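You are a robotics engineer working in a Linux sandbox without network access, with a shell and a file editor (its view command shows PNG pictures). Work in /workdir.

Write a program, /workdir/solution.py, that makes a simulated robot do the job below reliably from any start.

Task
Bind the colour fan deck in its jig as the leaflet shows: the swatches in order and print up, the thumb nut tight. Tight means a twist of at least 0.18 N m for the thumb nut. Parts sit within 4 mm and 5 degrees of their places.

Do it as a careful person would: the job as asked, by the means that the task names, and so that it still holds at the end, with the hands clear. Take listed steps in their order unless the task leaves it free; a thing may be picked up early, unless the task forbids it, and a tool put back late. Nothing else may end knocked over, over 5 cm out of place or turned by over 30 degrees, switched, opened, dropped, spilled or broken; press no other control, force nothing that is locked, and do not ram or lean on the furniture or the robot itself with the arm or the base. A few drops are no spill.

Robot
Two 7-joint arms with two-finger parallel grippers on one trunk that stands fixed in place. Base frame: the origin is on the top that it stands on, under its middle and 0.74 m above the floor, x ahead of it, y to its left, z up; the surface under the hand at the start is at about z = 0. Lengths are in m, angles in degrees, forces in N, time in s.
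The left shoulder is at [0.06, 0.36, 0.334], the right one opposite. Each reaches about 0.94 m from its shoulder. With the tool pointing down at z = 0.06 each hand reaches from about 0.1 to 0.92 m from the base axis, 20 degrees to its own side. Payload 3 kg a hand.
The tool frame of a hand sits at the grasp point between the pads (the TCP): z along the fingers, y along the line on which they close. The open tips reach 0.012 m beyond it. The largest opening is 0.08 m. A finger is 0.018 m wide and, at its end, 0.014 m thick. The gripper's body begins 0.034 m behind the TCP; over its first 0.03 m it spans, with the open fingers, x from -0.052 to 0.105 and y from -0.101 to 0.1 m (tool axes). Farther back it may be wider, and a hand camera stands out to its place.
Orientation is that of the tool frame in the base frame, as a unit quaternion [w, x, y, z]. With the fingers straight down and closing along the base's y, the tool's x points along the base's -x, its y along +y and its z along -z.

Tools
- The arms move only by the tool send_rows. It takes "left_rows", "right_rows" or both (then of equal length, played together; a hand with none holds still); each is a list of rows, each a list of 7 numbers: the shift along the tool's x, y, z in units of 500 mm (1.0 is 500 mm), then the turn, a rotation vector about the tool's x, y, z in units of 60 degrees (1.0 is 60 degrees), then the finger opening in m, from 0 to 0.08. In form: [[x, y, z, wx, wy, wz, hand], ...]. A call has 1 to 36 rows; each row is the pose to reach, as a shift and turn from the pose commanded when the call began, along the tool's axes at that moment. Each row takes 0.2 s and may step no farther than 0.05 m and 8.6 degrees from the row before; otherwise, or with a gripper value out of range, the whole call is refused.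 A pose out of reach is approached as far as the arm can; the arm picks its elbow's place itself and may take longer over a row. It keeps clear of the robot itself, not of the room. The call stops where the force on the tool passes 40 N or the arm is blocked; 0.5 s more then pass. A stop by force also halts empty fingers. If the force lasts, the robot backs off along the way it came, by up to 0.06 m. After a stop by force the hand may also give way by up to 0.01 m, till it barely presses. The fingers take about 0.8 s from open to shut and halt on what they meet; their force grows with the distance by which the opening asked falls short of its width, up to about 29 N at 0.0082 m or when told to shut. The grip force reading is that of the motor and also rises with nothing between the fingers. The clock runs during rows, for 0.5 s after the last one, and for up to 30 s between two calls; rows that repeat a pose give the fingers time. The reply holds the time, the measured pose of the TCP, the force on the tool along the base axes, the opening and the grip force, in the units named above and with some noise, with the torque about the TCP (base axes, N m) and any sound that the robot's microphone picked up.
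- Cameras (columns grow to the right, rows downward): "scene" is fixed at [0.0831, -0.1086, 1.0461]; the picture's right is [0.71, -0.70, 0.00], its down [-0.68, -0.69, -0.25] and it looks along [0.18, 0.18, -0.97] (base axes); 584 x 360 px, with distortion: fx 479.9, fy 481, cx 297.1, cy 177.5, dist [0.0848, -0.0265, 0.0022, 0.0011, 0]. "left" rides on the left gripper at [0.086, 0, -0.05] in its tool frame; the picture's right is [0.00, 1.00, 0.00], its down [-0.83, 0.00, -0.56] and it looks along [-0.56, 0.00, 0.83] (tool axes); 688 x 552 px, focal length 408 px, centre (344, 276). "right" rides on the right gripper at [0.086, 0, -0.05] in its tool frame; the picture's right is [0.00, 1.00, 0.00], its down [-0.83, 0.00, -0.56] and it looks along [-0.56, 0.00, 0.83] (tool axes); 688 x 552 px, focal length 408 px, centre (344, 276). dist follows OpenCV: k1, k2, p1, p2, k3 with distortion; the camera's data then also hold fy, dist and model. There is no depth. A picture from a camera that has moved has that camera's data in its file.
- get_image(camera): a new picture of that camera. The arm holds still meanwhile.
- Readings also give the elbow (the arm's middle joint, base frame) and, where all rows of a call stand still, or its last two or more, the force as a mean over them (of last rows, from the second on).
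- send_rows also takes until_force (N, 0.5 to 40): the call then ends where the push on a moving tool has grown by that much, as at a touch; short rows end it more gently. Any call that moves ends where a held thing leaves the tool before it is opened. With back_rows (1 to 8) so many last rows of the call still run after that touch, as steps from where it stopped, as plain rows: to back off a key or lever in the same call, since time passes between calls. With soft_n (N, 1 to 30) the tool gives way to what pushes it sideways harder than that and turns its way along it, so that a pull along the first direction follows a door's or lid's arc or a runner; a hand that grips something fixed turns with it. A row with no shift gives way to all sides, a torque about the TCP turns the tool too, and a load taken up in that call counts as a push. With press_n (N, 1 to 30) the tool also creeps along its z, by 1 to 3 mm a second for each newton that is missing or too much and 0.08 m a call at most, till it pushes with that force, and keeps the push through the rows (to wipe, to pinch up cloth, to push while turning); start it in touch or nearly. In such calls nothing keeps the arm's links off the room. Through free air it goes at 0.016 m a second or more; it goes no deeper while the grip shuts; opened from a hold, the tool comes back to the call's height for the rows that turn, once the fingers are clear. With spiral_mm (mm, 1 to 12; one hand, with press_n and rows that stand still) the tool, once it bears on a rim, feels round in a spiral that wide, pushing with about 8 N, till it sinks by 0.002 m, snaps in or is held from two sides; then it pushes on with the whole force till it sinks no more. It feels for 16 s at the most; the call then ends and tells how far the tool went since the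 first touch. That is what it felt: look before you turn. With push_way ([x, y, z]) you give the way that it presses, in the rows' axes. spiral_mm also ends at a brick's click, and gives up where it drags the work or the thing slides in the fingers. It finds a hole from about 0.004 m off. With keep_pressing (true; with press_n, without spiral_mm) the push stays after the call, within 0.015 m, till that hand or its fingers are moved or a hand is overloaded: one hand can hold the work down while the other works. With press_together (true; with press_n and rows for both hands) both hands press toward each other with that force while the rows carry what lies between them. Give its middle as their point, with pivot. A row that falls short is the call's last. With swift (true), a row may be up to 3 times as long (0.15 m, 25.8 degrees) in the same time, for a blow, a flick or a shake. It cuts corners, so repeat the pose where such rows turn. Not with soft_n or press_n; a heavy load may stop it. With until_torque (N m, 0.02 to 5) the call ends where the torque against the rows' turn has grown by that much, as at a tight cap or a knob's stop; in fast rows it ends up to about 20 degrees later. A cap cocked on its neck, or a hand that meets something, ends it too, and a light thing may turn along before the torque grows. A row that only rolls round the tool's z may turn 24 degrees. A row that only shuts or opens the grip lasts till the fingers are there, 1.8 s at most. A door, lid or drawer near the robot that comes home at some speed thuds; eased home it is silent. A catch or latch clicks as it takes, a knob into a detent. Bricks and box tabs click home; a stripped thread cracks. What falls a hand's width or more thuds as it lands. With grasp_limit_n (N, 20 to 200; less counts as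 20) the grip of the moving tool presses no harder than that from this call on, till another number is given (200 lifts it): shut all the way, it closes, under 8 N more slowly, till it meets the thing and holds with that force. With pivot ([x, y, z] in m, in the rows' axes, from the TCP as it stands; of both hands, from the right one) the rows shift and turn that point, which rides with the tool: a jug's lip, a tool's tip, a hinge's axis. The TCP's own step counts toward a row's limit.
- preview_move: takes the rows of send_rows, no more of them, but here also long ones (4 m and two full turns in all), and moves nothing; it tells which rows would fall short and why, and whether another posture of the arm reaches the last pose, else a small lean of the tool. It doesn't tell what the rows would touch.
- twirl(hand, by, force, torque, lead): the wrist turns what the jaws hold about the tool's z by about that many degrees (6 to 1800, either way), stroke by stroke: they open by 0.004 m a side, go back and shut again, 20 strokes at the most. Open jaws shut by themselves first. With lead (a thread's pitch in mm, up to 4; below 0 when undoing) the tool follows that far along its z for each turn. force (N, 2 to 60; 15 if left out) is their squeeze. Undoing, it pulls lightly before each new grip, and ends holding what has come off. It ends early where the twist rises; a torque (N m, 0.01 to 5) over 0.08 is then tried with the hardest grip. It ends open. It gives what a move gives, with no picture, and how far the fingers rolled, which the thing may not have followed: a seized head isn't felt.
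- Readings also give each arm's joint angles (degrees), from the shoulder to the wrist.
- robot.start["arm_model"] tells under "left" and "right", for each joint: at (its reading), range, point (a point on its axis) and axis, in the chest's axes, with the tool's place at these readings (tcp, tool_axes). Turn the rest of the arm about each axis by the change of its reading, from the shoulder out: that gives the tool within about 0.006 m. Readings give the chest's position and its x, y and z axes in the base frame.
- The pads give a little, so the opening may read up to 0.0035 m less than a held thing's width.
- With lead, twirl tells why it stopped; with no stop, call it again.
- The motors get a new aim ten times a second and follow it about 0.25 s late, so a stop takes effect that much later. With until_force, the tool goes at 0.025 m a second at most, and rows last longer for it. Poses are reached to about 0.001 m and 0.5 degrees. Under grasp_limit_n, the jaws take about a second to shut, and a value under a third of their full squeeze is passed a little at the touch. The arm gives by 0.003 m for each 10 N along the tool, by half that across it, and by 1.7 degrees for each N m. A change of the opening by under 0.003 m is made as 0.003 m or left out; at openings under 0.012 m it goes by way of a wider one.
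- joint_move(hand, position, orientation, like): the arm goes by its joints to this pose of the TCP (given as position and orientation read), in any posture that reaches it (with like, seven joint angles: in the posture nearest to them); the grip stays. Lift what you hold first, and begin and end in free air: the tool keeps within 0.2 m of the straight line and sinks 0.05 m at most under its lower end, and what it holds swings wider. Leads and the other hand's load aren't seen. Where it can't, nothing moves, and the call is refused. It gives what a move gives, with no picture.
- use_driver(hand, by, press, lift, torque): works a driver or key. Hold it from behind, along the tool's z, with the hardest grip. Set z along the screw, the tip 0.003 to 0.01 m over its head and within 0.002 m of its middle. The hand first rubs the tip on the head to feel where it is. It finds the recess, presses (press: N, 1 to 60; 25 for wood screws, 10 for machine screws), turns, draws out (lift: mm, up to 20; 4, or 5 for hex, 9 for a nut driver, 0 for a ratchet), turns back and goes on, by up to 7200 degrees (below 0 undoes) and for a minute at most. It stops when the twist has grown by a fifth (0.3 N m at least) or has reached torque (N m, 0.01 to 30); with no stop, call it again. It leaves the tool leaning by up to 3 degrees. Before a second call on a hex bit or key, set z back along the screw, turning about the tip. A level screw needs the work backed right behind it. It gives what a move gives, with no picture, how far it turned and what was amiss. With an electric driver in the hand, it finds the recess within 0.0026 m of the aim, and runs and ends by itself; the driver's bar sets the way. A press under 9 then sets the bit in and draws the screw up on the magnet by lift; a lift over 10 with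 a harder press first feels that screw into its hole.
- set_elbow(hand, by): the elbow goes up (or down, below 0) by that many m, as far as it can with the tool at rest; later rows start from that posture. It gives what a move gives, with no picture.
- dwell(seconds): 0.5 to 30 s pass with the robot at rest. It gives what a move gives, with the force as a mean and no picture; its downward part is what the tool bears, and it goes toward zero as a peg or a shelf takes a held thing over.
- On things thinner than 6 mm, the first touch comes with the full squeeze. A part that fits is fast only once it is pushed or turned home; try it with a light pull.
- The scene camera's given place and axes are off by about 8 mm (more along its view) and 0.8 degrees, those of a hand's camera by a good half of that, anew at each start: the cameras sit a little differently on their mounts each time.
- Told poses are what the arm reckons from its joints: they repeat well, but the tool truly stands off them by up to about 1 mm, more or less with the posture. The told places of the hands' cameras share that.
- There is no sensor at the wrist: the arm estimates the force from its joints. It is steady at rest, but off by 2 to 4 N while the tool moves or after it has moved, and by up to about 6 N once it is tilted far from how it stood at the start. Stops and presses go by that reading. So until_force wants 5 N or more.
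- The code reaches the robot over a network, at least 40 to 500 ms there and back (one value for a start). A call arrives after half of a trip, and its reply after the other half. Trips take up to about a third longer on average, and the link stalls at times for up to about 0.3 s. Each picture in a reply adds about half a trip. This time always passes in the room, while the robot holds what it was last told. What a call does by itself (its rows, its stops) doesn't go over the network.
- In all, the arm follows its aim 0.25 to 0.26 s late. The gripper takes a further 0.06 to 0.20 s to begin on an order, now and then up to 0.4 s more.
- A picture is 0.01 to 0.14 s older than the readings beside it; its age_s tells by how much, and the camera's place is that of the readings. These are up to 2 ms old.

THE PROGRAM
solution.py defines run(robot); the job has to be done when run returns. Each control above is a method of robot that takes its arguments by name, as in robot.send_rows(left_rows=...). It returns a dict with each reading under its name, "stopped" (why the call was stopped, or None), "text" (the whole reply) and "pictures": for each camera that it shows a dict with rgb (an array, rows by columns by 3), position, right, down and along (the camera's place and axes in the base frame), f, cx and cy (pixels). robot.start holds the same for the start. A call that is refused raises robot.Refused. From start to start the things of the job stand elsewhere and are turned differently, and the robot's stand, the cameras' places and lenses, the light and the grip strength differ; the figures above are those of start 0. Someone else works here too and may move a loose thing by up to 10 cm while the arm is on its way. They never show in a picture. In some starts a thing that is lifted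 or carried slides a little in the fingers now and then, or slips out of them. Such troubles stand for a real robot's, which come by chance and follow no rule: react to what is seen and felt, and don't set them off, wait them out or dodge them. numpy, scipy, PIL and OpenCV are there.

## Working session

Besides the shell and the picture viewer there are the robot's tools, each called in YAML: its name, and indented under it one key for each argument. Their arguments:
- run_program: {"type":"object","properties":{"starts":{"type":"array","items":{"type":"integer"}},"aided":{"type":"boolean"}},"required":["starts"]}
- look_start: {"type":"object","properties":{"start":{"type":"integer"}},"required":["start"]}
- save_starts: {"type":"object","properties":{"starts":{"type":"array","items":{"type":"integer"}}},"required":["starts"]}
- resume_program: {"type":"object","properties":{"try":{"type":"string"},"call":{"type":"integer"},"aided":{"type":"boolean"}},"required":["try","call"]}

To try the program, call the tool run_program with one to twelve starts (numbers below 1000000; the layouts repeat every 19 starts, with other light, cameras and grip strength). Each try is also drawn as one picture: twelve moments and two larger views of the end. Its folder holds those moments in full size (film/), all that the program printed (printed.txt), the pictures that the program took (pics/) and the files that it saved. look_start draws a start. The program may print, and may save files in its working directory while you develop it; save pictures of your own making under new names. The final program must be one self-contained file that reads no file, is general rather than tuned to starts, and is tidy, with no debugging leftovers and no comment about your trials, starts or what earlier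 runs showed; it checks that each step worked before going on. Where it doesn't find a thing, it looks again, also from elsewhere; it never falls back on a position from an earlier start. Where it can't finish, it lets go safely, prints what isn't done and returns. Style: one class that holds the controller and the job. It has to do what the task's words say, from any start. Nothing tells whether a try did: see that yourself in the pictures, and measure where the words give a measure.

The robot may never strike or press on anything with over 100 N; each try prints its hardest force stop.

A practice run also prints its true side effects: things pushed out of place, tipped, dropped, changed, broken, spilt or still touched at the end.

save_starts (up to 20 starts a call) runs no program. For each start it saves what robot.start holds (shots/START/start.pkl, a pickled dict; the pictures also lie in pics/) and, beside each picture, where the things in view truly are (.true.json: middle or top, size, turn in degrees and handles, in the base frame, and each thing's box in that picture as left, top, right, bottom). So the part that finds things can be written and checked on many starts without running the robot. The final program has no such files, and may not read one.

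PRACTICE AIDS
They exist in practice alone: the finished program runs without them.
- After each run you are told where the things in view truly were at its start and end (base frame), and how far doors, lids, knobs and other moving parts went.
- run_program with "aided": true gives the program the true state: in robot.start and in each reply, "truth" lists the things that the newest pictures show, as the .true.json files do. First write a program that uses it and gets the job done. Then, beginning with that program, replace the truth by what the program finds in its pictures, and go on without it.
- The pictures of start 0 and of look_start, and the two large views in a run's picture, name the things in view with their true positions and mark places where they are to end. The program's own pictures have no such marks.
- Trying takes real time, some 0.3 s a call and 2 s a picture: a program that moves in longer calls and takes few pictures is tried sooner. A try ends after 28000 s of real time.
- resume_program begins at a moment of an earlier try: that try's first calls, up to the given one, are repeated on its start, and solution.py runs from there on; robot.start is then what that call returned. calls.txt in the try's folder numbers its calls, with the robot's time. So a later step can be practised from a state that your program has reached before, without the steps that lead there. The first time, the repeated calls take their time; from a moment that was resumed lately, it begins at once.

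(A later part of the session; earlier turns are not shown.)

```bash
cd /workdir/dev; sed -n 420,830p main.py
```

```text
                                                 orientation=quaternion.tolist(), like=angles.tolist())
            arrived = not self.reading["stopped"] and gap(pose, self.tool(hand))[0] < 0.006
            self.aim[hand] = pose if arrived else self.tool(hand)
            self.check_hold(hand)
            if self.reading["stopped"]:
                back = (before - self.aim[hand])[:3, 3]
                self.move(hand, frame(back * 0.04 / max(norm(back), 0.04)) @ self.aim[hand], 0.005)
                raise Setback(f"the {hand} arm was stopped on its way")

    def roomy(self, hand, angles, wanted):
        """The nearest posture toward the table's middle that leaves the wanted room for a swing."""
        pose = self.chain(hand, angles[None])[2][0]
        if pose[2, 3] > PARKED_ABOVE:
            return angles
        goals = np.array([frame(share * (0.4 - pose[0, 3], -pose[1, 3], 0)) @ pose
                          for share in np.linspace(0, 0.6, 9)[:, None]])
        options, reached = self.solve(hand, goals, np.tile(angles, (len(goals), 1)), 15)
        room, _, ahead = self.clearances(hand, options, self.joints(self.other(hand))).T
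        return options[np.argmax(np.minimum(room, wanted) + (reached & (ahead >= min(ahead[0], 0))))]

    def glide(self, hand, angles):
        """Moves the tool straight to where a posture has it."""
        pose = self.chain(hand, angles[None])[2][0]
        if gap(pose, self.tool(hand))[0] > 0.008 and not self.move(hand, pose, 0.02):
            raise OutOfReach(f"the {hand} arm stops short")

    def travel(self, hand, goal):
        """Takes the arm through free air to a posture, if need be by way of its ready one."""
        if abs(goal - self.joints(hand)).max() < 1:
            return
        self.rise(hand)
        for room, yielding, stops in ((SWING_ROOM, [hand], [goal]), (2 * SWING_ROOM, HANDS, [goal]),
                                      (1.5 * SWING_ROOM, [], [np.array(READY), goal])):
            for arm in yielding:
                with suppress(OutOfReach):
                    self.glide(arm, self.roomy(arm, self.joints(arm), room))
            with suppress(self.robot.Refused, OutOfReach):
                for stop in stops:
                    for corner in self.find_way(hand, self.roomy(hand, stop, room)):
                        self.swing(hand, corner)
                break
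        else:
            raise OutOfReach(f"the {hand} arm finds no way")
        self.glide(hand, goal)

    def park(self, hand, beside=None):
        """Raises an arm out of the way, turned aside where the other arm's posture needs that."""
        now = self.joints(hand)
        options = np.array([(turn, *PARKED[1:]) for turn in (PARKED[0], 0, -45, 20, -70, 40)])
        if abs(now - PARKED)[1:].max() < 15:
            options = np.r_[[now], options]
        room = self.clearances(hand, options, beside)[:, 0]
        self.travel(hand, options[np.argmax(room > min(room.max() - 0.004, SWING_ROOM))])

    def go_above(self, hand, lows, highs, penalties=0.0):
        """Goes to the easiest of the high poses from which its low one is in reach; returns which."""
        angles, cost = self.postures(hand, lows, highs)
        cost = cost + penalties + abs(angles - self.joints(hand)).max(1) / 300
        for pick in np.argsort(cost)[:min(4, np.isfinite(cost).sum())]:
            with suppress(OutOfReach):
                self.park(self.other(hand), angles[pick])
                self.travel(hand, angles[pick])
                if lows is highs or self.in_reach(hand, highs[pick], lows[pick]):
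                    return pick
            self.barred[hand].append(lows[pick])
        raise OutOfReach(f"the {hand} arm does not reach")

    # ---------------------------------------------------------------------- cameras

    @staticmethod
    def told_camera(picture):
        pose = frame(picture["position"])
        pose[:3, :3] = Rotation.from_matrix(np.c_[picture["right"], picture["down"], picture["along"]]).as_matrix()
        return pose

    def camera(self, view):
        return view.told @ self.mount_error[view.hand]

    def project(self, view, points, camera=None):
        local = carry(inv(self.camera(view) if camera is None else camera), points)
        return local[..., :2] / np.maximum(local[..., 2:], 0.005) * view.focal + view.centre

    @staticmethod
    def sample(image, pixels):
        values = cv2.remap(image, np.float32(pixels).reshape(len(pixels), -1, 2), None, cv2.INTER_LINEAR)
        return values.reshape(pixels.shape[:-1] + image.shape[2:])

    def blot(self, mask, view, points, border=7):
        """Clears the mask where the body with these corners is seen."""
        pixels = np.clip(self.project(view, points), -9000, 9000)
        hull = cv2.convexHull(np.int32(pixels.round()))
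        cv2.fillConvexPoly(mask, hull, 0)
        cv2.polylines(mask, [hull], True, 0, border)

    def look(self, hand):
        """Takes a picture, balanced so that the table has the colour WOOD."""
        picture = self.robot.get_image(camera=hand)["pictures"][hand]
        told = self.told_camera(picture)
        view = SimpleNamespace(hand=hand, told=told, tool=told @ inv(self.mount[hand]), focal=picture["f"],
                               centre=np.array([picture["cx"], picture["cy"]]), rgb=np.float32(picture["rgb"]),
                               opening=self.reading[hand + "_opening"])
        view.clear = np.zeros(view.rgb.shape[:2], np.float32)
        view.clear[5:-5, 5:-5] = 1
        for side in (-1, 1):
            finger = [(x, side * (view.opening / 2 + y), z) for x in (-0.0105, 0.0105)
                      for y, z in ((0, 0.008), (0.015, 0.008), (0, -0.034), (0.03, -0.034))]
            self.blot(view.clear, view, carry(view.tool, finger))
        if self.gain[hand] is None:
            seen = view.rgb[::4, ::4].reshape(-1, 3)
            wood = WOOD
            for tolerance in (0.06, 0.03, 0.02):
                wood = np.median(seen[hue_gap(seen, wood) < tolerance], 0)
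            self.gain[hand] = np.float32(WOOD / wood)
        view.rgb *= self.gain[hand]
        return view

    def look_at(self, hand, point, distance, yaws=(0,), leans=(-34,)):
        """Takes a picture of a point from whichever of the given sides is easiest."""
        poses = [downward((0, 0, 0), yaw, lean) for lean in leans for yaw in yaws]
        poses = [frame(point - carry(pose @ self.mount[hand], (0, -0.1 * distance, distance))) @ pose
                 for pose in poses]
        self.go_above(hand, poses, poses)
        if self.held[hand] is None:
            self.opening[hand] = 0.08
        self.move(hand, self.aim[hand])
        return self.look(hand)

    def open_table(self, view):
        """The mask of what the picture shows clear of the leaflets, whose paper and drawings look like parts."""
        if self.clutter is None:
            return view.clear
        camera, hidden = self.camera(view), False
        pixels = np.indices(view.clear.shape)[::-1, ::4, ::4].transpose(1, 2, 0) + 1.5
        rays = (pixels - view.centre) / view.focal @ camera[:3, :2].T + camera[:3, 2]
        slant = np.moveaxis(rays[..., :2] / np.maximum(-rays[..., 2:], 0.01), 2, 0)
        for z in np.linspace(0, min(camera[2, 3], LEAFLET_TOP), 16):
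            x, y = camera[:2, 3, None, None] + slant * (camera[2, 3] - z)
            hidden |= x > self.free_up_to(y) + LEAFLET_SLOPE * z
        return view.clear * cv2.resize(np.float32(~hidden), view.clear.shape[::-1])

    def top_view(self, view, z, step, box=WORKSPACE):
        """The picture laid onto a level plane: colours, where they are valid, and the points."""
        x, y = np.meshgrid(np.arange(*box[:2], step), np.arange(*box[2:], step), indexing="ij")
        points = np.stack([x, y, np.full_like(x, z)], -1)
        pixels = self.project(view, points)
        valid = self.sample(view.clear, pixels) > 0.99
        crop = (ndimage.find_objects(np.uint8(valid)) or [np.s_[:2, :2]])[0]
        return self.sample(cv2.GaussianBlur(view.rgb, (0, 0), 0.8), pixels[crop]), valid[crop], points[crop]

    # ----------------------------------------------------------------- fitting poses

    @staticmethod
    def corners(thing):
        if thing.shape == "jig":
            return np.array(list(product(JIG_BOX[:2], JIG_BOX[2:], (0, JIG_BED_TOP))))
        if thing.shape in RINGS:
            rim = spokes(8) * RINGS[thing.shape][1]
            return np.r_[rim, rim - (0, 0, THICKNESS[thing.shape])]
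        return np.array(list(product((NEAR_END, FAR_END), (-HALF_WIDTH, HALF_WIDTH), (-THICKNESS["strip"], 0))))

    @staticmethod
    def outline(shape, eye):
        """A shape as seen from the eye: edge points, directions out of its face, points on the face."""
        def rectangle(box, top, bottom, out):
            for axis, end in product((0, 1), (0, 1)):
                normal = np.eye(3)[axis] * (2 * end - 1)
                first, last = box[2 - 2 * axis:4 - 2 * axis]
                points = np.empty((int(np.clip((last - first) / 0.002, 6, 32)), 3))
                points[:, axis] = box[2 * axis + end]
                points[:, 1 - axis] = np.linspace(first + 0.002, last - 0.002, len(points))
                points[:, 2] = bottom if (eye - points[0])[axis] * normal[axis] > 0 else top
                yield points, np.tile(out * normal, (len(points), 1))

        def circle(middle, radius, out, count):
            return middle + radius * spokes(count), out * spokes(count)

        if shape == "jig":
            edges = [circle((x, y, SCREW_TOP), SCREW_RADIUS, -1, 12) for x, y in JIG_SCREWS]
            edges += rectangle(JIG_LABEL, JIG_BASE_TOP, JIG_BASE_TOP, -1)
            face = patch((-0.068, 0.068, -0.034, 0.034), JIG_BASE_TOP, 30, 2)
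        elif shape in RINGS:
            inner, outer = RINGS[shape]
            edges = [circle(0, inner, -1, 32), circle(0, outer, 1, 32)]
            face = spokes(24) * (inner + outer) / 2
        else:
            near, far = (0, -THICKNESS[shape])[::1 if eye[2] > 0 else -1]
            edges = list(rectangle(PLATE, near, far, 1))
            face = patch((NEAR_END + 0.004, FAR_END - 0.004, -0.016, 0.016), near, 24, 5)
        return np.concatenate([edge[0] for edge in edges]), np.concatenate([edge[1] for edge in edges]), face

    def visible(self, thing, pose, view):
        """Where in the picture nothing known stands before a thing in this pose."""
        mask = view.clear.copy()
        held = self.held[view.hand]
        if held is not None and held is not thing:
            self.blot(mask, view, carry(view.tool @ held.in_hand, self.corners(held)))
        if thing.shape == "jig":
            for part in self.parts:
                if part is not held and part.pose is not None and (part.done or part.shape == "cover"):
                    self.blot(mask, view, carry(part.pose, self.corners(part)))
        elif thing is not held and self.on_post(thing, pose) and pose[2, 3] < POST_TOP:
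            post = carry(self.parts[0].pose, POST_CORNERS)
            self.blot(mask, view, np.maximum(post, (-1, -1, pose[2, 3])), 1)
        return mask

    def find_edges(self, thing, pose, view, mask, reach):
        """Looks across each expected edge for the place where the face's colour ends."""
        points, outward, face = self.outline(thing.shape, (inv(pose) @ self.camera(view))[:3, 3])
        face = self.project(view, carry(pose, face))
        face = face[self.sample(mask, face) > 0.99]
        pixels = self.project(view, carry(pose, points))
        shown = self.sample(mask, pixels) > 0.99
        if len(face) < 4 or not shown.any():
            return None
        points, outward, pixels = points[shown], outward[shown], pixels[shown]
        along = self.project(view, carry(pose, points + 1e-4 * np.cross(outward, (0, 0, 1)))) - pixels
        along /= norm(along, axis=1, keepdims=True)
        across = along[:, ::-1] * (1, -1)
        out = self.project(view, carry(pose, points + 1e-4 * outward)) - pixels
        across *= np.sign((out * across).sum(1, keepdims=True))

        colours = self.sample(view.rgb, face)
        if thing.shape == "strip":
            colours = colours[hue_gap(colours, thing.colour) < 0.6 * hue_gap(WOOD, thing.colour)]
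            if len(colours) < 4:
                return None
        colour = np.median(colours, 0)
        offsets = np.arange(-reach - 5, reach + 5.1, 0.5)
        lines = pixels[:, None] + across[:, None] * offsets[:, None]
        change = np.mean([self.sample(view.rgb, lines + side * along[:, None]) for side in (-1.5, 0, 1.5)], 0) - colour
        if thing.shape in ("strip", "cover"):
            # Shading changes only the brightness, so the side faces count with the top; the grey cover's are darker.
            brighter = (change @ colour / (colour @ colour)).clip(max=0 if thing.shape == "cover" else np.inf)
            change -= 0.85 * brighter[..., None] * colour
        change = norm(change, axis=2)
        slope = 2 * ndimage.gaussian_filter1d(change, 2, axis=1, order=1)
        peaks = (slope >= np.roll(slope, 1, 1)) & (slope > np.roll(slope, -1, 1)) & (abs(offsets) <= reach)
        merit = peaks * (self.sample(mask, lines) > 0.99) * slope / (1 + (np.roll(change, 7, 1) / 20) ** 2)
        merit /= 1 + (offsets / (1.5 * reach)) ** 2
        best, rows = np.clip(merit.argmax(1), 1, len(offsets) - 2), np.arange(len(points))
        before, peak, after = (slope[rows, best + k] for k in (-1, 0, 1))
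        offset = offsets[best] + 0.25 * (before - after) / np.minimum(before - 2 * peak + after, -1e-6)
        found = merit[rows, best] > 1.2
        return SimpleNamespace(view=view, points=points[found], across=across[found], expected=len(points),
                               pixels=(pixels + across * offset[:, None])[found])

    def misfit(self, edges, pose, camera=None):
        """How many pixels each found edge lies from where the pose puts it."""
        return ((self.project(edges.view, carry(pose, edges.points), camera) - edges.pixels) * edges.across).sum(1)

    def fit(self, thing, guess, views, spread, reaches=(12, 6, 3), about=None):
        """Fits a thing's edges to pictures. Returns its pose and the share of edges that agree."""
        masks = [self.visible(thing, guess, view) for view in views]
        about, change = guess if about is None else about, np.zeros(6)
        offset = inv(about) @ guess

        def errors(trial):
            pose = about @ nudge(trial) @ offset
            return np.concatenate([self.misfit(edges, pose) for edges in found] + [trial / spread])

        for reach in reaches:
            found = [self.find_edges(thing, about @ nudge(change) @ offset, view, mask, reach)
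                     for view, mask in zip(views, masks)]
            found = [edges for edges in found if edges is not None]
            if sum(len(edges.points) for edges in found) < 16:
                return guess, 0.0
            change = self.minimise(errors, change, reach / 5)
        agreeing = (abs(errors(change)[:-6]) < 1.2).sum()
        return about @ nudge(change) @ offset, agreeing / sum(edges.expected for edges in found)

    @staticmethod
    def minimise(errors, values, scale):
        """Least squares that discounts stray edges; the last errors are one prior for each value."""
        def loss(squares):
            rho = np.array([np.log1p(squares), 1 / (1 + squares), np.zeros_like(squares)])
            rho[0, -len(values):], rho[1, -len(values):] = squares[-len(values):], 1
            return rho

        return least_squares(errors, values, loss=loss, f_scale=scale, max_nfev=20, ftol=1e-4).x

    def calibrate(self, hand):
        """Finds how the camera really sits on the hand, by circling over a swatch on its ribs."""
        swatches = [part for part in self.parts[1:9] if part.pose is not None]
        foot = self.arm[hand]["point"][0, :2]
        swatches.sort(key=lambda part: abs(norm(self.middle(part)[:2] - foot) - 0.52)
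                      + abs(self.middle(part)[0] - 0.32))
        for part in swatches[:4]:
            stations = [downward(self.middle(part) + (0, y, z), yaw) for y, z, yaw in
                        ((0, 0.2, 0), (0, 0.095, -80), (0.05, 0.095, 0), (-0.05, 0.095, 0), (0, 0.095, 80))]
            try:
                self.go_above(hand, stations[2:3], stations[:1])
            except Setback:
                continue
            views = []
            for station in stations:
                if self.in_reach(hand, station):
                    self.move(hand, station, rest=2)
                    views.append(self.look(hand))
            if len(views) >= 4 and self.fit_mount(part, views):
                return
            self.mount_error[hand] = np.eye(4)
        raise Setback(f"the {hand} camera could not be calibrated")

    def fit_mount(self, part, views):
        """Fits the camera's seat and a level swatch together. Returns whether the pictures agree."""
        guess = self.fit(part, self.spot(part, views[0])[0], views[:1], FLAT)[0]
        guess = frame((*guess[:2, 3], SWATCH_TOP), yaw_of(guess))
        values, spread = np.zeros(12), (4, 4, 4, 0.5, 0.5, 0.5, 30, 30, 0.05, 0.02, 0.02, 20)

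        def errors(trial):
            mount, pose = nudge(trial[:6]), guess @ nudge(trial[6:])
            return np.concatenate([self.misfit(edges, pose, edges.view.told @ mount) for edges in found]
                                  + [trial / spread])

        for reach in (36, 18, 8, 3):
            found = [self.find_edges(part, guess @ nudge(values[6:]), view, view.clear, reach) for view in views]
            found = [edges for edges in found if edges is not None]
            values = self.minimise(errors, values, reach / 5)
            self.mount_error[views[0].hand] = nudge(values[:6])
        return (abs(errors(values)) < 1.2).sum() > 78 * len(views)

    # ---------------------------------------------------------------- finding things

    @staticmethod
    def middle(part):
        return carry(part.pose, (MIDDLE if part.shape in ("strip", "cover") else 0, 0, 0))

    @staticmethod
    def likeness(thing, rgb):
        """From 1 where a colour is the thing's to 0 where it is not."""
        light = rgb.sum(-1) / sum(thing.colour)
        off = hue_gap(rgb, thing.colour)
        if thing.shape == "jig":
            return np.clip((1.5 - light) / 0.3, 0, 1) * np.clip((0.08 - off) / 0.03, 0, 1)
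        if thing.shape == "cover":
            return np.clip((1.6 - light) / 0.4, 0, 1) * np.clip((0.075 - off) / 0.04, 0, 1)
        if thing.shape in RINGS:
            return np.clip(0.5 + (np.minimum(hue_gap(rgb, WOOD), 0.12) - off) / 0.04, 0, 1)
        rivals = [WOOD, JIG_COLOUR] + [colour for _, _, colour in PARTS[1:10] if colour != thing.colour]
        rival = np.min([hue_gap(rgb, colour) for colour in rivals], 0)
        return np.clip(0.5 + (rival - off) / 0.04, 0, 1) * np.clip((light - 0.4) / 0.15, 0, 1)

    @staticmethod
    def match(evidence, points, step, pattern, radius, yaws, allowed=1):
        """Slides and turns a pattern over a map; returns the best pose and its score, 1 at most."""
        axis = np.arange(-int(radius / step), int(radius / step) + 1) * step
        x, y = np.meshgrid(axis, axis, indexing="ij")
        best = (np.eye(4), -np.inf)
        for yaw in yaws:
            cos, sin = np.cos(np.radians(yaw)), np.sin(np.radians(yaw))
            kernel = np.float32(pattern(x * cos + y * sin, y * cos - x * sin))
            scores = allowed * cv2.filter2D(np.float32(evidence), -1, kernel / abs(kernel).sum(),
                                            borderType=cv2.BORDER_CONSTANT)
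            if scores.max() > best[1]:
                best = (frame(points[np.unravel_index(scores.argmax(), scores.shape)], yaw), scores.max())
        return best

    def colours(self, view, pose, points):
        """The colours seen at those of a thing's points that are in view."""
        pixels = self.project(view, carry(pose, points))
        return self.sample(view.rgb, pixels)[self.sample(view.clear, pixels) > 0.99]

    def facing(self, view, pose):
        """The plate's pose with the face toward the camera on top, and how squarely its own top is seen."""
        eye = (inv(pose) @ self.camera(view))[:3, 3] - (MIDDLE, 0, 0)
        return pose if eye[2] > 0 else overturned(pose), eye[2] / norm(eye)

    def lettering(self, view, pose, mask):
        """The contrast of fine strokes where a plate in this pose has its lettering; NaN if out of sight."""
        pose, squareness = self.facing(view, pose)
        pixels = self.project(view, carry(pose, patch(PRINT_BOX, 0, 62, 56))).reshape(62, 56, 2)
        shown = self.sample(mask, pixels) > 0.99
        if shown.mean() < 0.2 or abs(squareness) < 0.3:
            return np.nan
        light = ndimage.gaussian_filter(np.log(self.sample(view.rgb, pixels).mean(2) + 20), 1)
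        return np.percentile(abs(light - ndimage.median_filter(light, (15, 5)))[shown], 85)

    def print_on_top(self, part, pose, views):
        """Whether the pictures agree that the plate's print is where this pose has it."""
        votes = 0.0
        for view in views:
            contrast = self.lettering(view, pose, view.clear)
            if np.isfinite(contrast):
                part.lettering = max(part.lettering, min(contrast, 0.2))
                votes += self.facing(view, pose)[1] * np.sign(contrast - 0.3 * part.lettering)
        return votes >= 0

    def right_way_round(self, part, pose, views):
        """Of a plate's pose and the one turned end for end, the one with the hole or post in place."""
        trials = (pose, pose @ frame((2 * MIDDLE, 0, 0), 180))

        def post(trial, view):
            mask = view.clear.copy()
            for either in trials:
                self.blot(mask, view, carry(either, POST_CORNERS))
            axis = carry(trial, np.linspace((0, 0, 0.02), (0, 0, POST_LENGTH - 0.003), 18))
            aside = np.cross(trial[:3, 2], axis[0] - self.camera(view)[:3, 3])
            left, middle, right = (self.sample(view.rgb, self.project(view, axis + side * aside / norm(aside)))
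                                   for side in (-0.007, 0, 0.007))
            ridge = np.median(np.minimum(norm(middle - left, axis=1), norm(middle - right, axis=1)))
            return np.nan_to_num(self.lettering(view, trial, mask) - 0.1) + min(ridge, 50) / 400

        def hole(trial, view):
            trial = self.facing(view, trial)[0]
            inside, around = (self.colours(view, trial, spokes(16) * radius) for radius in (0.0022, 0.009))
            if len(around) < 16:
                return 0.0
            face = np.median(around, 0)
            return np.percentile(norm(inside - face, axis=1), 25) - np.percentile(norm(around - face, axis=1), 85)

        evidence = post if part.shape == "cover" else hole
```

```bash
cd /workdir/dev; sed -n 830,1290p main.py
```

```text
        evidence = post if part.shape == "cover" else hole
        return max(trials, key=lambda trial: sum(evidence(trial, view) for view in views))

    def blobs(self, thing, view, z, shape, box=WORKSPACE):
        """Poses and scores (up to 1) of rectangles in the thing's colour, the likeliest first."""
        rgb, valid, points = self.top_view(view, z, 0.003, box)
        valid &= self.sample(self.open_table(view), self.project(view, points)) > 0.99
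        evidence = (2 * ndimage.grey_closing(self.likeness(thing, rgb), 3) - 1) * valid
        while True:
            pose, score = self.match(evidence, points, 0.003,
                                     lambda x, y: 2.0 * within(x, y, shape) - within(x, y, shape, 0.011),
                                     np.hypot(shape[1], shape[3]) + 0.017, range(-90, 90, 5))
            yield pose, score
            evidence[norm(points - pose[:3, 3], axis=2) < 0.04] = -1

    def spot(self, part, view, box=WORKSPACE):
        """The likeliest rough pose of a plate in one picture, and its score."""
        shape = (NEAR_END - MIDDLE, FAR_END - MIDDLE, -HALF_WIDTH, HALF_WIDTH)
        pose, score = next(self.blobs(part, view, SWATCH_TOP, shape, box))
        return pose @ frame((-MIDDLE, 0, 0)), score

    def spot_jig(self, view):
        """Poses, with scores, of the dark boards that have the jig's screws and label."""
        def fittings(x, y):
            screws = sum(np.hypot(x - a, y - b) < SCREW_RADIUS for a, b in JIG_SCREWS)
            bright, rim = 3.0 * screws + within(x, y, JIG_LABEL), within(x, y, JIG_BOX) & (abs(x) > 0.066)
            return bright - rim * bright.sum() / rim.sum()

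        for pose, score in islice(self.blobs(self.jig, view, JIG_BASE_TOP, JIG_BOX), 3):
            if score < 0.25:
                return
            rgb, valid, points = self.top_view(view, JIG_BASE_TOP, 0.001, self.around(pose[:3, 3], 0.12))
            yaws = [yaw_of(pose) + half + turn for half in (0, 180) for turn in range(-8, 9)]
            pose = self.match(np.minimum(rgb[..., 2], 160) * valid, points, 0.001, fittings, 0.094, yaws,
                              norm(points - pose[:3, 3], axis=2) < 0.025)[0]
            pose, share = best_of(self.fit(self.jig, pose @ frame((0, 0, -JIG_BASE_TOP), half), [view],
                                           (5, 5, 5, 0.1, 0.1, 1), (3, 2)) for half in (0, 180))
            if share > 0.6:
                yield frame((*pose[:2, 3], 0), yaw_of(pose)), share + score

    @staticmethod
    def around(point, radius):
        return point[0] - radius, point[0] + radius, point[1] - radius, point[1] + radius

    def spot_rings(self, part, view, z, box=WORKSPACE):
        """Rough poses of what looks like this ring, with scores: a dark hole in an even, round face."""
        inner, outer = RINGS[part.shape]
        rgb, valid, points = self.top_view(view, z, 0.001, box)
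        light = np.log(rgb.mean(-1) + 10)
        pit = ndimage.gaussian_filter(light, 5) - ndimage.gaussian_filter(light, 2)
        pits = (pit == ndimage.maximum_filter(pit, 9)) & (pit > 0.08) & (ndimage.minimum_filter(valid, 15) > 0)
        found = []
        for point in points[pits & (points[..., 0] < self.free_up_to(points[..., 1]) + 0.04)]:
            hole, face, inside, outside = (self.sample(view.rgb, self.project(view, point + spokes(24) * radius))
                                           for radius in (inner / 3, (inner + outer) / 2, outer - 0.002, outer + 0.003))
            colour = np.median(face, 0)
            depth = 1 - hole.mean() / (np.percentile(face.mean(1), 15) + 1)
            uneven = np.percentile(norm(np.r_[face, inside] - colour, axis=1), 80) / norm(colour + 1)
            rim = np.percentile(hue_gap(outside, colour) + 0.15 * (1 - outside.mean(1) / colour.mean()).clip(0), 25)
            # Glare on the metal washes its hue out.
            strange = (colour.max() < 240) * hue_gap(colour, part.colour) / (hue_gap(colour, WOOD) + 0.01)
            score = np.clip([depth / 0.4, rim / 0.04, 1.5 - uneven / 0.3, 2 - strange], 0, 1).prod()
            if score > 0.5:
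                pose, share = self.fit(part, frame(point), [view], (3, 3, 1, 0.1, 0.1, 0.01), (4, 2))
                if score * share > 0.5:
                    found.append((pose, score * share))
        return found

    def spot_standing(self, part, views, box=WORKSPACE):
        """The likeliest pose of a ring that stands on its rim, and its score (up to 1)."""
        radius, half = RINGS[part.shape][1], THICKNESS[part.shape] / 2
        points = self.top_view(views[0], radius + 0.002, 0.0015, box)[2]
        evidence, allowed = 1, self.terrain(part)(points) < SWATCH_TOP
        for view in views:
            pixels = self.project(view, points)
            evidence *= self.likeness(part, self.sample(cv2.GaussianBlur(view.rgb, (0, 0), 1), pixels))
            allowed &= ndimage.minimum_filter(self.sample(self.open_table(view), pixels), 13) > 0.99

        def pattern(x, y):
            block, far = within(x, y, (-radius, radius, -half, half)), np.hypot(x, y) / radius
            zones = ((block, 1), ((far < 1.4) & ~block, -0.3), (abs(far - 1.8) < 0.4, -3.7))
            return sum(weight * zone / zone.sum() for zone, weight in zones)

        pose, score = self.match(5 * evidence, points, 0.0015, pattern, 2.2 * radius, range(0, 180, 15), allowed)
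        return pose @ frame((0, -half, 0), roll=90), score

    def sightings(self, thing, views):
        """Poses where the pictures show the thing, the most credible first."""
        found = []
        for view in views:
            if thing.shape in RINGS:
                found += self.spot_rings(thing, view, THICKNESS[thing.shape] + 0.002)
                found += self.spot_rings(thing, view, self.seat(thing)[2, 3], self.around(self.jig.pose[:3, 3], 0.08))
                pose, score = self.spot_standing(thing, [view])
                if score > 0.55:
                    found.append((pose, score / 3))
            elif thing.shape == "jig":
                found += self.spot_jig(view)
            else:
                pose, score = self.spot(thing, view)
                if score > 0.35:
                    pose, share = self.fit(thing, pose, [view], FLAT, (8, 4, 3))
                    found.append((self.right_way_round(thing, pose, [view]), score * (0.5 + share)))
        if thing.shape in RINGS:
            found = [(pose, score + 0.3 * sum(other for at, other in found if gap(pose, at)[0] < 0.008))
                     for pose, score in found]
        poses = []
        for pose, score in sorted(found, key=lambda item: -item[1]):
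            if all(gap(pose, kept)[0] > 0.015 for kept in poses):
                poses.append(pose)
        return poses

    def survey(self, shift=0.0):
        """Pictures of the whole table from above."""
        stations = (("right", 0.24, -0.08), ("right", 0.40, -0.36), ("right", 0.42, -0.10),
                    ("left", 0.24, 0.18), ("left", 0.42, 0.16), ("left", 0.36, 0.52))
        views = []
        for hand, x, y in stations:
            with suppress(Setback):
                views.append(self.look_at(hand, np.array([x - shift, y + shift, 0]), 0.46))
        return views

    def note_places(self, views):
        """Notes where the plates and the jig are; the back cover may hide some of the jig."""
        for thing in [part for part in self.parts if part.shape not in RINGS] + [self.jig]:
            thing.pose = next(iter(self.sightings(thing, views)), None)

    def find_boards(self):
        """Places the two drying boards by the rows in which the strips lie on them."""
        strips = [frame(self.middle(part) * (1, 1, 0), yaw_of(part.pose))
                  for part in self.parts if part.shape == "strip" and part.pose is not None]

        def fits(board, strip):
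            return max(0.012 - norm(carry(board, BOARD_SLOTS) - strip[:3, 3], axis=1).min(), 0)

        while strips and len(self.boards) < 2:
            self.boards.append(max((strip @ frame(slot) for strip in strips for slot in BOARD_SLOTS),
                                   key=lambda board: sum(fits(board, strip) for strip in strips)))
            strips = [strip for strip in strips if not fits(self.boards[-1], strip)]

    def map_clutter(self, views):
        """Maps how high things foreign to the job stand: the pots, the dark arch and the leaflets."""
        x, y = np.meshgrid(np.arange(*WORKSPACE[:2], CELL), np.arange(*WORKSPACE[2:], CELL), indexing="ij")

        def carve(masks, heights):
            taken, seen = True, False
            for (view, mask), z in product(zip(views, masks), heights):
                pixels = self.project(view, np.stack([x, y, np.full_like(x, z)], -1))
                valid = self.sample(view.clear, pixels) > 0.99
                taken, seen = taken & (~valid | (self.sample(mask, pixels) > 0.5)), seen | valid
            return taken, seen

        broad, dark = [], []
        for view in views:
            rgb = cv2.GaussianBlur(view.rgb, (0, 0), 1.5)
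            foreign = np.float32(hue_gap(rgb, WOOD) > 0.06)
            for thing in [self.jig] + self.parts:
                if thing.pose is not None:
                    self.blot(foreign, view, carry(thing.pose, self.corners(thing)))
            broad.append(ndimage.grey_closing(ndimage.grey_opening(foreign, 7), 9))
            dark.append(ndimage.grey_dilation(ndimage.grey_opening(foreign * self.likeness(self.parts[0], rgb), 5), 9))
        taken, seen = carve(broad, (0.005, 0.025))
        bulky = ndimage.uniform_filter(np.float32(taken & (x > NEAREST_LEAFLET)), 11) > 0.42
        self.frontier = ndimage.minimum_filter1d(np.where(bulky, x, WORKSPACE[1]).min(0), 7) - 0.012
        bars = np.all(carve(dark, (ARCH_TOP - 0.005,)), 0) & (ndimage.uniform_filter(np.float32(taken), 15) < 0.5)
        heights = np.maximum(POT_TOP * (taken & seen), ARCH_TOP * ndimage.binary_opening(bars, np.ones((1, 18))))
        self.clutter = np.where(x < self.frontier, ndimage.maximum_filter(heights, 3),
                                (x - self.frontier) / LEAFLET_SLOPE)

    def by_handiness(self, point):
        return sorted(HANDS, key=lambda hand: abs(norm(point[:2] - self.arm[hand]["point"][0, :2]) - 0.52))

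    def views_of(self, point, distance, sides, count):
        """That many pictures of a point, from the first sides that the handier arm can look from."""
        for hand in self.by_handiness(point):
            views = []
            for yaws, leans in sides:
                with suppress(OutOfReach):
                    views.append(self.look_at(hand, point, distance, yaws, leans))
                if len(views) == count:
                    return views
        raise OutOfReach("neither camera gets a view")

    def silhouette(self, part, start, views):
        """The pose, however tilted, in which a plate best covers its colour in the pictures."""
        maps = [(2 * ndimage.grey_closing(self.likeness(part, view.rgb), 7) - 1) * self.open_table(view)
                for view in views]
        face = patch((NEAR_END - MIDDLE, FAR_END - MIDDLE, -HALF_WIDTH, HALF_WIDTH), 0, 24, 8) * (0.96, 0.88, 0)
        spread = np.array([0.02, 0.02, 0.015, 12, 25, 60])
        trials = self.random.normal((*carry(start, (MIDDLE, 0, 0.008)), yaw_of(start), 0, 0), spread, (6000, 6))
        for shrink in 0.5 * 0.72 ** np.arange(12):
            turns = Rotation.from_euler("ZYX", trials[:, 3:], degrees=True).as_matrix()
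            points, score = trials[:, None, :3] + face @ turns.mT, 0
            for view, evidence in zip(views, maps):
                sight = trials[:, :3] - self.camera(view)[:3, 3]
                far = norm(sight, axis=1)
                area = (abs((turns[:, :, 2] * sight).sum(1)) / far + 0.1) / far ** 2
                score += area * self.sample(evidence, self.project(view, points)).mean(1)
            best = trials[np.argsort(-score)[:60]]
            trials = np.r_[best, self.random.normal(np.repeat(best, 25, 0), shrink * spread)]
        return frame(best[0, :3], *best[0, 3:]) @ frame((-MIDDLE, 0, THICKNESS[part.shape] / 2))

    def fit_on_post(self, part, views):
        """A ring's pose on the post, at or a little above its place, and the share of edges that agree."""
        seat = self.seat(part, views[0].hand)
        fits = [self.fit(part, raised(seat, mm / 1000), views, ON_POST, (8, 4, 3)) for mm in range(0, 11, 2)]
        return best_of((pose, share * (self.on_post(part, pose) and (pose - seat)[2, 3] > -0.002))
                       for pose, share in fits)

    def measure_ring(self, part, guess, views):
        """A ring's pose from close pictures: lying near the guess, on the post, or on its rim; else None."""
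        found = [item for view in views
                 for item in self.spot_rings(part, view, guess[2, 3], self.around(guess[:3, 3], 0.13))]
        if found:
            start = max(found, key=lambda item: item[1] - 5 * gap(item[0], guess)[0])[0]
            pose, share = self.fit(part, start, views, (10, 10, 6, 2, 2, 0.1), (8, 6, 4, 3))
            if share > 0.5:
                return pose
        pose, share = self.fit_on_post(part, views)
        if share > 0.45 and any(self.likeness(part, self.colours(view, pose, spokes(24) * 0.008)).sum() > 12
                                for view in views):
            return pose
        pose, score = self.spot_standing(part, views, self.around(guess[:3, 3], 0.07))
        return pose if score > 0.55 else None

    def measure_plate(self, part, guess, views):
        """A plate's pose from close pictures, or None where they do not show it near the guess."""
        start, score = self.spot(part, views[-1], self.around(guess[:3, 3], 0.22))
        if score < 0.05:
            return None
        pose, share = self.fit(part, start, views, LOOSE, (16, 8, 4, 3))
        if share < 0.9:
            tilted = self.silhouette(part, start, views)
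            pose, share = best_of([(pose, share), self.fit(part, tilted, views, LOOSE, (16, 8, 4, 3))])
        if share < 0.5:
            return None
        pose = pose if pose[2, 2] > 0 else overturned(pose)
        lying = self.resting(part, pose, self.terrain(part))
        if gap(pose, lying)[0] < 0.004 and gap(pose, lying)[1] < 12:
            # What a plate lies on tells its tilt better than the pictures do.
            lying, agreeing = self.fit(part, lying, views, UNTILTED, (8, 4, 3))
            pose = lying if agreeing > share - 0.03 else pose
        upper, under = (self.right_way_round(part, side, views) for side in (pose, overturned(pose)))
        return upper if self.print_on_top(part, upper, views) else under

    def inspect(self, part, guess):
        """Looks closely from two sides at where the part is thought to be. Returns whether it is there."""
        point = carry(guess, (0 if part.shape in RINGS else MIDDLE, 0, 0))
        point[2] = min(point[2], 0.03)
        sides = [((yaw, 0.6 * yaw), leans) for leans in ((-5, -15), (15, -50)) for yaw in (-70, 70, 180, -180, 0)]
        views = self.views_of(point, 0.23, sides, 2)
        pose = (self.measure_ring if part.shape in RINGS else self.measure_plate)(part, guess, views)
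        if pose is not None:
            part.pose = pose
        for other in self.parts:
            if other.shape == "strip" and other is not part and not other.done and other.pose is not None:
                if norm(self.middle(other) - point) < 0.11:
                    seen, share = self.fit(other, other.pose, views, LOOSE, (30, 16, 8, 4, 3))
                    other.pose = seen if share > 0.65 else other.pose
        return pose is not None

    def search(self, part):
        """Finds a part anew: where it was, around there, then all over the table."""
        def guesses():
            if part.pose is not None:
                with suppress(OutOfReach):
                    views = self.views_of(self.middle(part) * (1, 1, 0), 0.38, [((0, -40, 40), (-34, -20))], 1)
                    yield from self.sightings(part, views)[:2]
                yield self.resting(part, part.pose, self.terrain(part))
            for shift in (0.03, -0.04):
                yield from self.sightings(part, self.survey(shift))[:3]

        for guess in guesses():
            with suppress(OutOfReach):
                if self.inspect(part, guess):
                    return
        part.pose = None
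        raise Setback(f"the {part.name} is nowhere to be seen")

    # -------------------------------------------------------------- choosing a grasp

    def seat(self, part, hand=None):
        """Where the part belongs, as that hand has seen the jig."""
        top = JIG_BED_TOP + sum(THICKNESS[shape] for _, shape, _ in PARTS[:self.rank(part) + 1])
        return self.jig_seen_by.get(hand, self.jig.pose) @ frame((*self.post, top))

    @staticmethod
    def rank(part):
        return [name for name, _, _ in PARTS].index(part.name)

    def on_post(self, part, pose=None):
        if part.shape == "cover" or not self.parts[0].done:
            return False
        x, y, z = (inv(self.jig.pose) @ (part.pose if pose is None else pose))[:3, 3]
        return norm((x, y) - self.post) < 0.005 and z - THICKNESS[part.shape] < POST_TOP - 0.001

    def in_place(self, part, hand=None, tilt=3.5):
        """Whether the part's measured pose is the one it should end in."""
        off = inv(self.seat(part, hand)) @ part.pose
        turned = 0 if part.shape in RINGS else abs(yaw_of(off))
        return norm(off[:2, 3]) < 0.003 and abs(off[2, 3]) < 0.0038 and tilt_of(off) < tilt and turned < 3.5

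    @staticmethod
    def over(pose, grasp):
        """The tool pose that holds a part at carrying height over the given pose."""
        return raised(pose @ grasp, CARRY_HEIGHT - pose[2, 3] + FAR_END * max(-pose[2, 0], 0))

    @staticmethod
    def grasp(along, yaw, lean, width, depth, cost=0.0, direct=False, face=np.eye(4), spare=0.008, skew=0):
        """A way to hold a part, the fingertips so deep below a face; with a direct one it can be fitted.

        With a skew the hand comes down rolled by that angle, and the jaws turn the part square as they shut.
        """
        tip = FINGERTIP * np.cos(np.radians(lean)) + 0.007 * abs(np.sin(np.radians(lean)))
        return SimpleNamespace(pose=face @ downward((along, 0, tip - depth), yaw, lean) @ frame(roll=skew), skew=skew,
                               width=width, depth=depth, opening=width + spare, cost=cost, direct=direct)

    def grasps(self, part):
        """The ways to take a part from its top side."""
        thickness = THICKNESS[part.shape]
        if part.shape in RINGS:
            return [self.grasp(along, 0, lean, 2 * RINGS[part.shape][1], thickness - 0.0015, abs(lean) / 8,
                               lean > -30, frame(yaw=yaw))
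                    for yaw in range(0, 360, 15) for lean, along in ((0, 0), (10, 0), (-18, 0), (-33, 0), (-45, 0.006))]
        by_edges = product((-0.004, 0.01, 0.027, 0.034, 0.042, 0.051, 0.06, 0.068, 0.085, 0.1), (0, 180),
                           (0, -10, -20, -35, 10, 20), (thickness + 0.003, thickness - 0.0006))
        grasps = [self.grasp(along, yaw, lean, 2 * HALF_WIDTH, depth,
                             abs(along - 0.042) / 0.02 + (abs(lean) / 12 if depth > thickness else 1.5 + abs(lean) / 5),
                             yaw == 0 and -30 < lean < 15 and 0.02 < along < 0.07)
                  for along, yaw, lean, depth in by_edges
                  if part.shape == "strip" or (along > 0.055 and (lean >= 0 if yaw else lean <= 0))]
        if part.shape == "cover":
            grasps += [self.post_grasp(yaw, lean) for yaw in range(0, 360, 30) for lean in (0, 20, -20, -40)]
        return grasps

    def post_grasp(self, yaw, lean):
        return self.grasp(0, yaw, lean, POST_WIDTH, 0.019, abs(lean) / 15 + 0.3 * abs(np.sin(np.radians(yaw))), True,
                          frame((0, 0, POST_LENGTH)), 0.022)

    def righting_grasps(self, part):
        """The ways to take a plate that lies on its print or stands on edge, so that the other hand can take over."""
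        grasps = [grasp for grasp in self.grasps(part) if grasp.width > POST_WIDTH]
        for grasp in grasps:
            grasp.pose, grasp.direct = overturned(np.eye(4)) @ grasp.pose, False
        thickness = THICKNESS[part.shape]
        by_faces = product((0.018, 0.077, 0.101) if part.shape == "cover" else (-0.006, 0.018, 0.077, 0.101),
                           (1, -1), ((1, 0), (1, 20), (1, 40), (-1, -35)), (0, 18, -18))
        for along, side, (camera_out, lean), skew in by_faces:
            edge = frame((0, side * HALF_WIDTH, -thickness / 2), roll=-90 * side)
            grasps.append(self.grasp(along, 90 + 90 * camera_out * np.sign(along - MIDDLE), lean, thickness, 0.018,
                                     2 + abs(lean) / 30 + abs(skew) / 15, False, edge, 0.022, skew))
        return grasps

    @staticmethod
    @cache
    def surface(shape, step):
        """Points all over those faces of a shape that may be uppermost."""
        def square(x, y, half):
            return x - half, x + half, y - half, y + half

        if shape == "board":
            faces = [(BOARD_BOX, BOARD_TOP)] + [(rib, RIB_TOP) for rib in BOARD_RIBS]
        elif shape == "jig":
            faces = [(JIG_BOX, JIG_BASE_TOP), (JIG_BED, JIG_BED_TOP)]
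            faces += [(square(x, y, 0.004), top) for x, y, top in JIG_PINS]
        else:
            box = square(0, 0, RINGS[shape][1]) if shape in RINGS else PLATE
            faces = [(box, 0), (box, -THICKNESS[shape])]
            if shape == "cover":
                faces += [(square(0, 0, POST_WIDTH / 2), z) for z in np.arange(POST_LENGTH, 0, -step)]
        points = np.concatenate([patch(box, z, *np.int32(np.diff(box)[::2] / step) + 2) for box, z in faces])
        return points[norm(points[:, :2], axis=1) < RINGS[shape][1]] if shape in RINGS else points

    def terrain(self, without=None):
        """A function that tells how high the things on the table stand at given places."""
        def cells(points):
            index = np.int32((points[..., :2] - WORKSPACE[::2] + CELL / 2) / GRAIN)
            return tuple(np.moveaxis(np.clip(index, 0, np.subtract(heights.shape, 1)), -1, 0))

        heights = np.kron(self.clutter, np.ones((round(CELL / GRAIN),) * 2))
        things = [(thing.shape, thing.pose) for thing in [self.jig] + self.parts
                  if thing is not without and thing.pose is not None]
        for shape, pose in things + [("board", board) for board in self.boards]:
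            points = carry(pose, self.surface(shape, GRAIN / 1.5))
            np.maximum.at(heights, cells(points), points[:, 2])
        return lambda points: heights[cells(points)]

    @staticmethod
    @cache
    def hand_shell(width, opening):
        """The undersides of the hand and its fingers, each with the overlap that counts as blocked."""
        def fingers(margin):
            one = np.r_[patch((-0.008 - margin, 0.008 + margin, width / 2 + 0.002, opening / 2 + 0.013 + margin),
                              FINGERTIP, 6, 6),
                        patch((-0.01 - margin, 0.01 + margin, width / 2, opening / 2 + 0.024 + margin), -0.012, 6, 8)]
            return np.r_[one, one * (1, -1, 1)]

        body = np.r_[patch((-0.02, 0.02, -0.104, 0.104), -0.031, 7, 32),
                     patch((-0.033, 0.033, -0.104, 0.104), -0.055, 11, 32),
                     patch((-0.055, -0.03, -0.028, 0.028), -0.042, 5, 9),
                     patch((0.072, 0.108, -0.021, 0.021), -0.033, 7, 8)]
        return (body, 0.005), (fingers(0), 0.0015), (fingers(0.003), 0.08)

    def crowding(self, heights, tool, grasp):
        """A cost for how far the open hand in this pose reaches into the things around."""
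        cost = 0.0
        for points, limit in self.hand_shell(grasp.width, grasp.opening):
            points = carry(tool, points)
            cost += BLOCKED * np.sqrt(max((heights(points) - points[:, 2]).max(), 0) / limit)
        return cost

    def resting(self, part, pose, heights):
        """The pose in which the part comes to rest when it is laid down level at that place."""
        level = frame((*pose[:2, 3], 0), yaw_of(pose))
        under = self.surface(part.shape, 0.004) * (1, 1, 0)
        along, across, z = linprog((BALANCE[part.shape], 0, 1), -under - (0, 0, 1), -heights(carry(level, under)),
                                   bounds=(-1, 1)).x
        pitch, roll = np.degrees(np.arctan((-along, across)))
        return level @ frame((0, 0, z), 0, pitch, roll) @ frame((0, 0, THICKNESS[part.shape]))

    def effort(self, hand, pose, grasps):
        """For each grasp, the cost of the arm's posture with the part in this pose."""
        return self.postures(hand, [pose @ grasp.pose for grasp in grasps],
                             [self.over(pose, grasp.pose) for grasp in grasps])[1]

    def fitting_cost(self, hand, part, grasps, heights):
        """For each grasp, the cost of bringing the part to its place with it."""
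        seat = self.seat(part)
        cost = self.effort(hand, seat, grasps)
        cost += [self.crowding(heights, raised(seat, 0.004) @ grasp.pose, grasp) if grasp.direct else np.inf
                 for grasp in grasps]
        return cost

    def choose_grasp(self, part):
        """The best hand and grasp, and whether it serves for fitting; None where the fingers have no room."""
        heights, grasps, options = self.terrain(part), self.grasps(part), []
        if part.shape not in RINGS:
            grasps += self.righting_grasps(part)
        grasps = [grasp for grasp in grasps if tilt_of(part.pose @ grasp.pose) > 125]
        for grasp in grasps:
            grasp.crowding = self.crowding(heights, part.pose @ grasp.pose, grasp)
        grasps = [grasp for grasp in grasps if grasp.crowding < BLOCKED]
        for hand in HANDS if grasps else ():
            cost = self.effort(hand, part.pose, grasps) + [grasp.cost + grasp.crowding for grasp in grasps]
            cost += sum(alike(tool, [part.pose @ grasp.pose for grasp in grasps])
                        for used, tool in part.tried if used == hand)
            if part.shape in RINGS:
                onward = np.where([grasp.direct for grasp in grasps], self.awkwardness(hand, part), np.inf)
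            else:
                onward = self.fitting_cost(hand, part, grasps, heights)
            cost += np.minimum(onward, REGRASP) + 0.3 * (self.tool(hand)[2, 3] > PARKED_ABOVE)
            pick = cost.argmin()
            options.append(((hand, grasps[pick], onward[pick] < REGRASP), -cost[pick] - REGRASP * self.cramped[hand]))
        return best_of([(None, -1e6)] + options)[0]

    def awkwardness(self, hand, part):
        """What it costs this arm to hold a ring over the post, however it is turned."""
        upright = [grasp for grasp in self.grasps(part) if tilt_of(grasp.pose) > 179]
        return self.effort(hand, self.seat(part), upright[::3]).min()

    def free_places(self, part):
```

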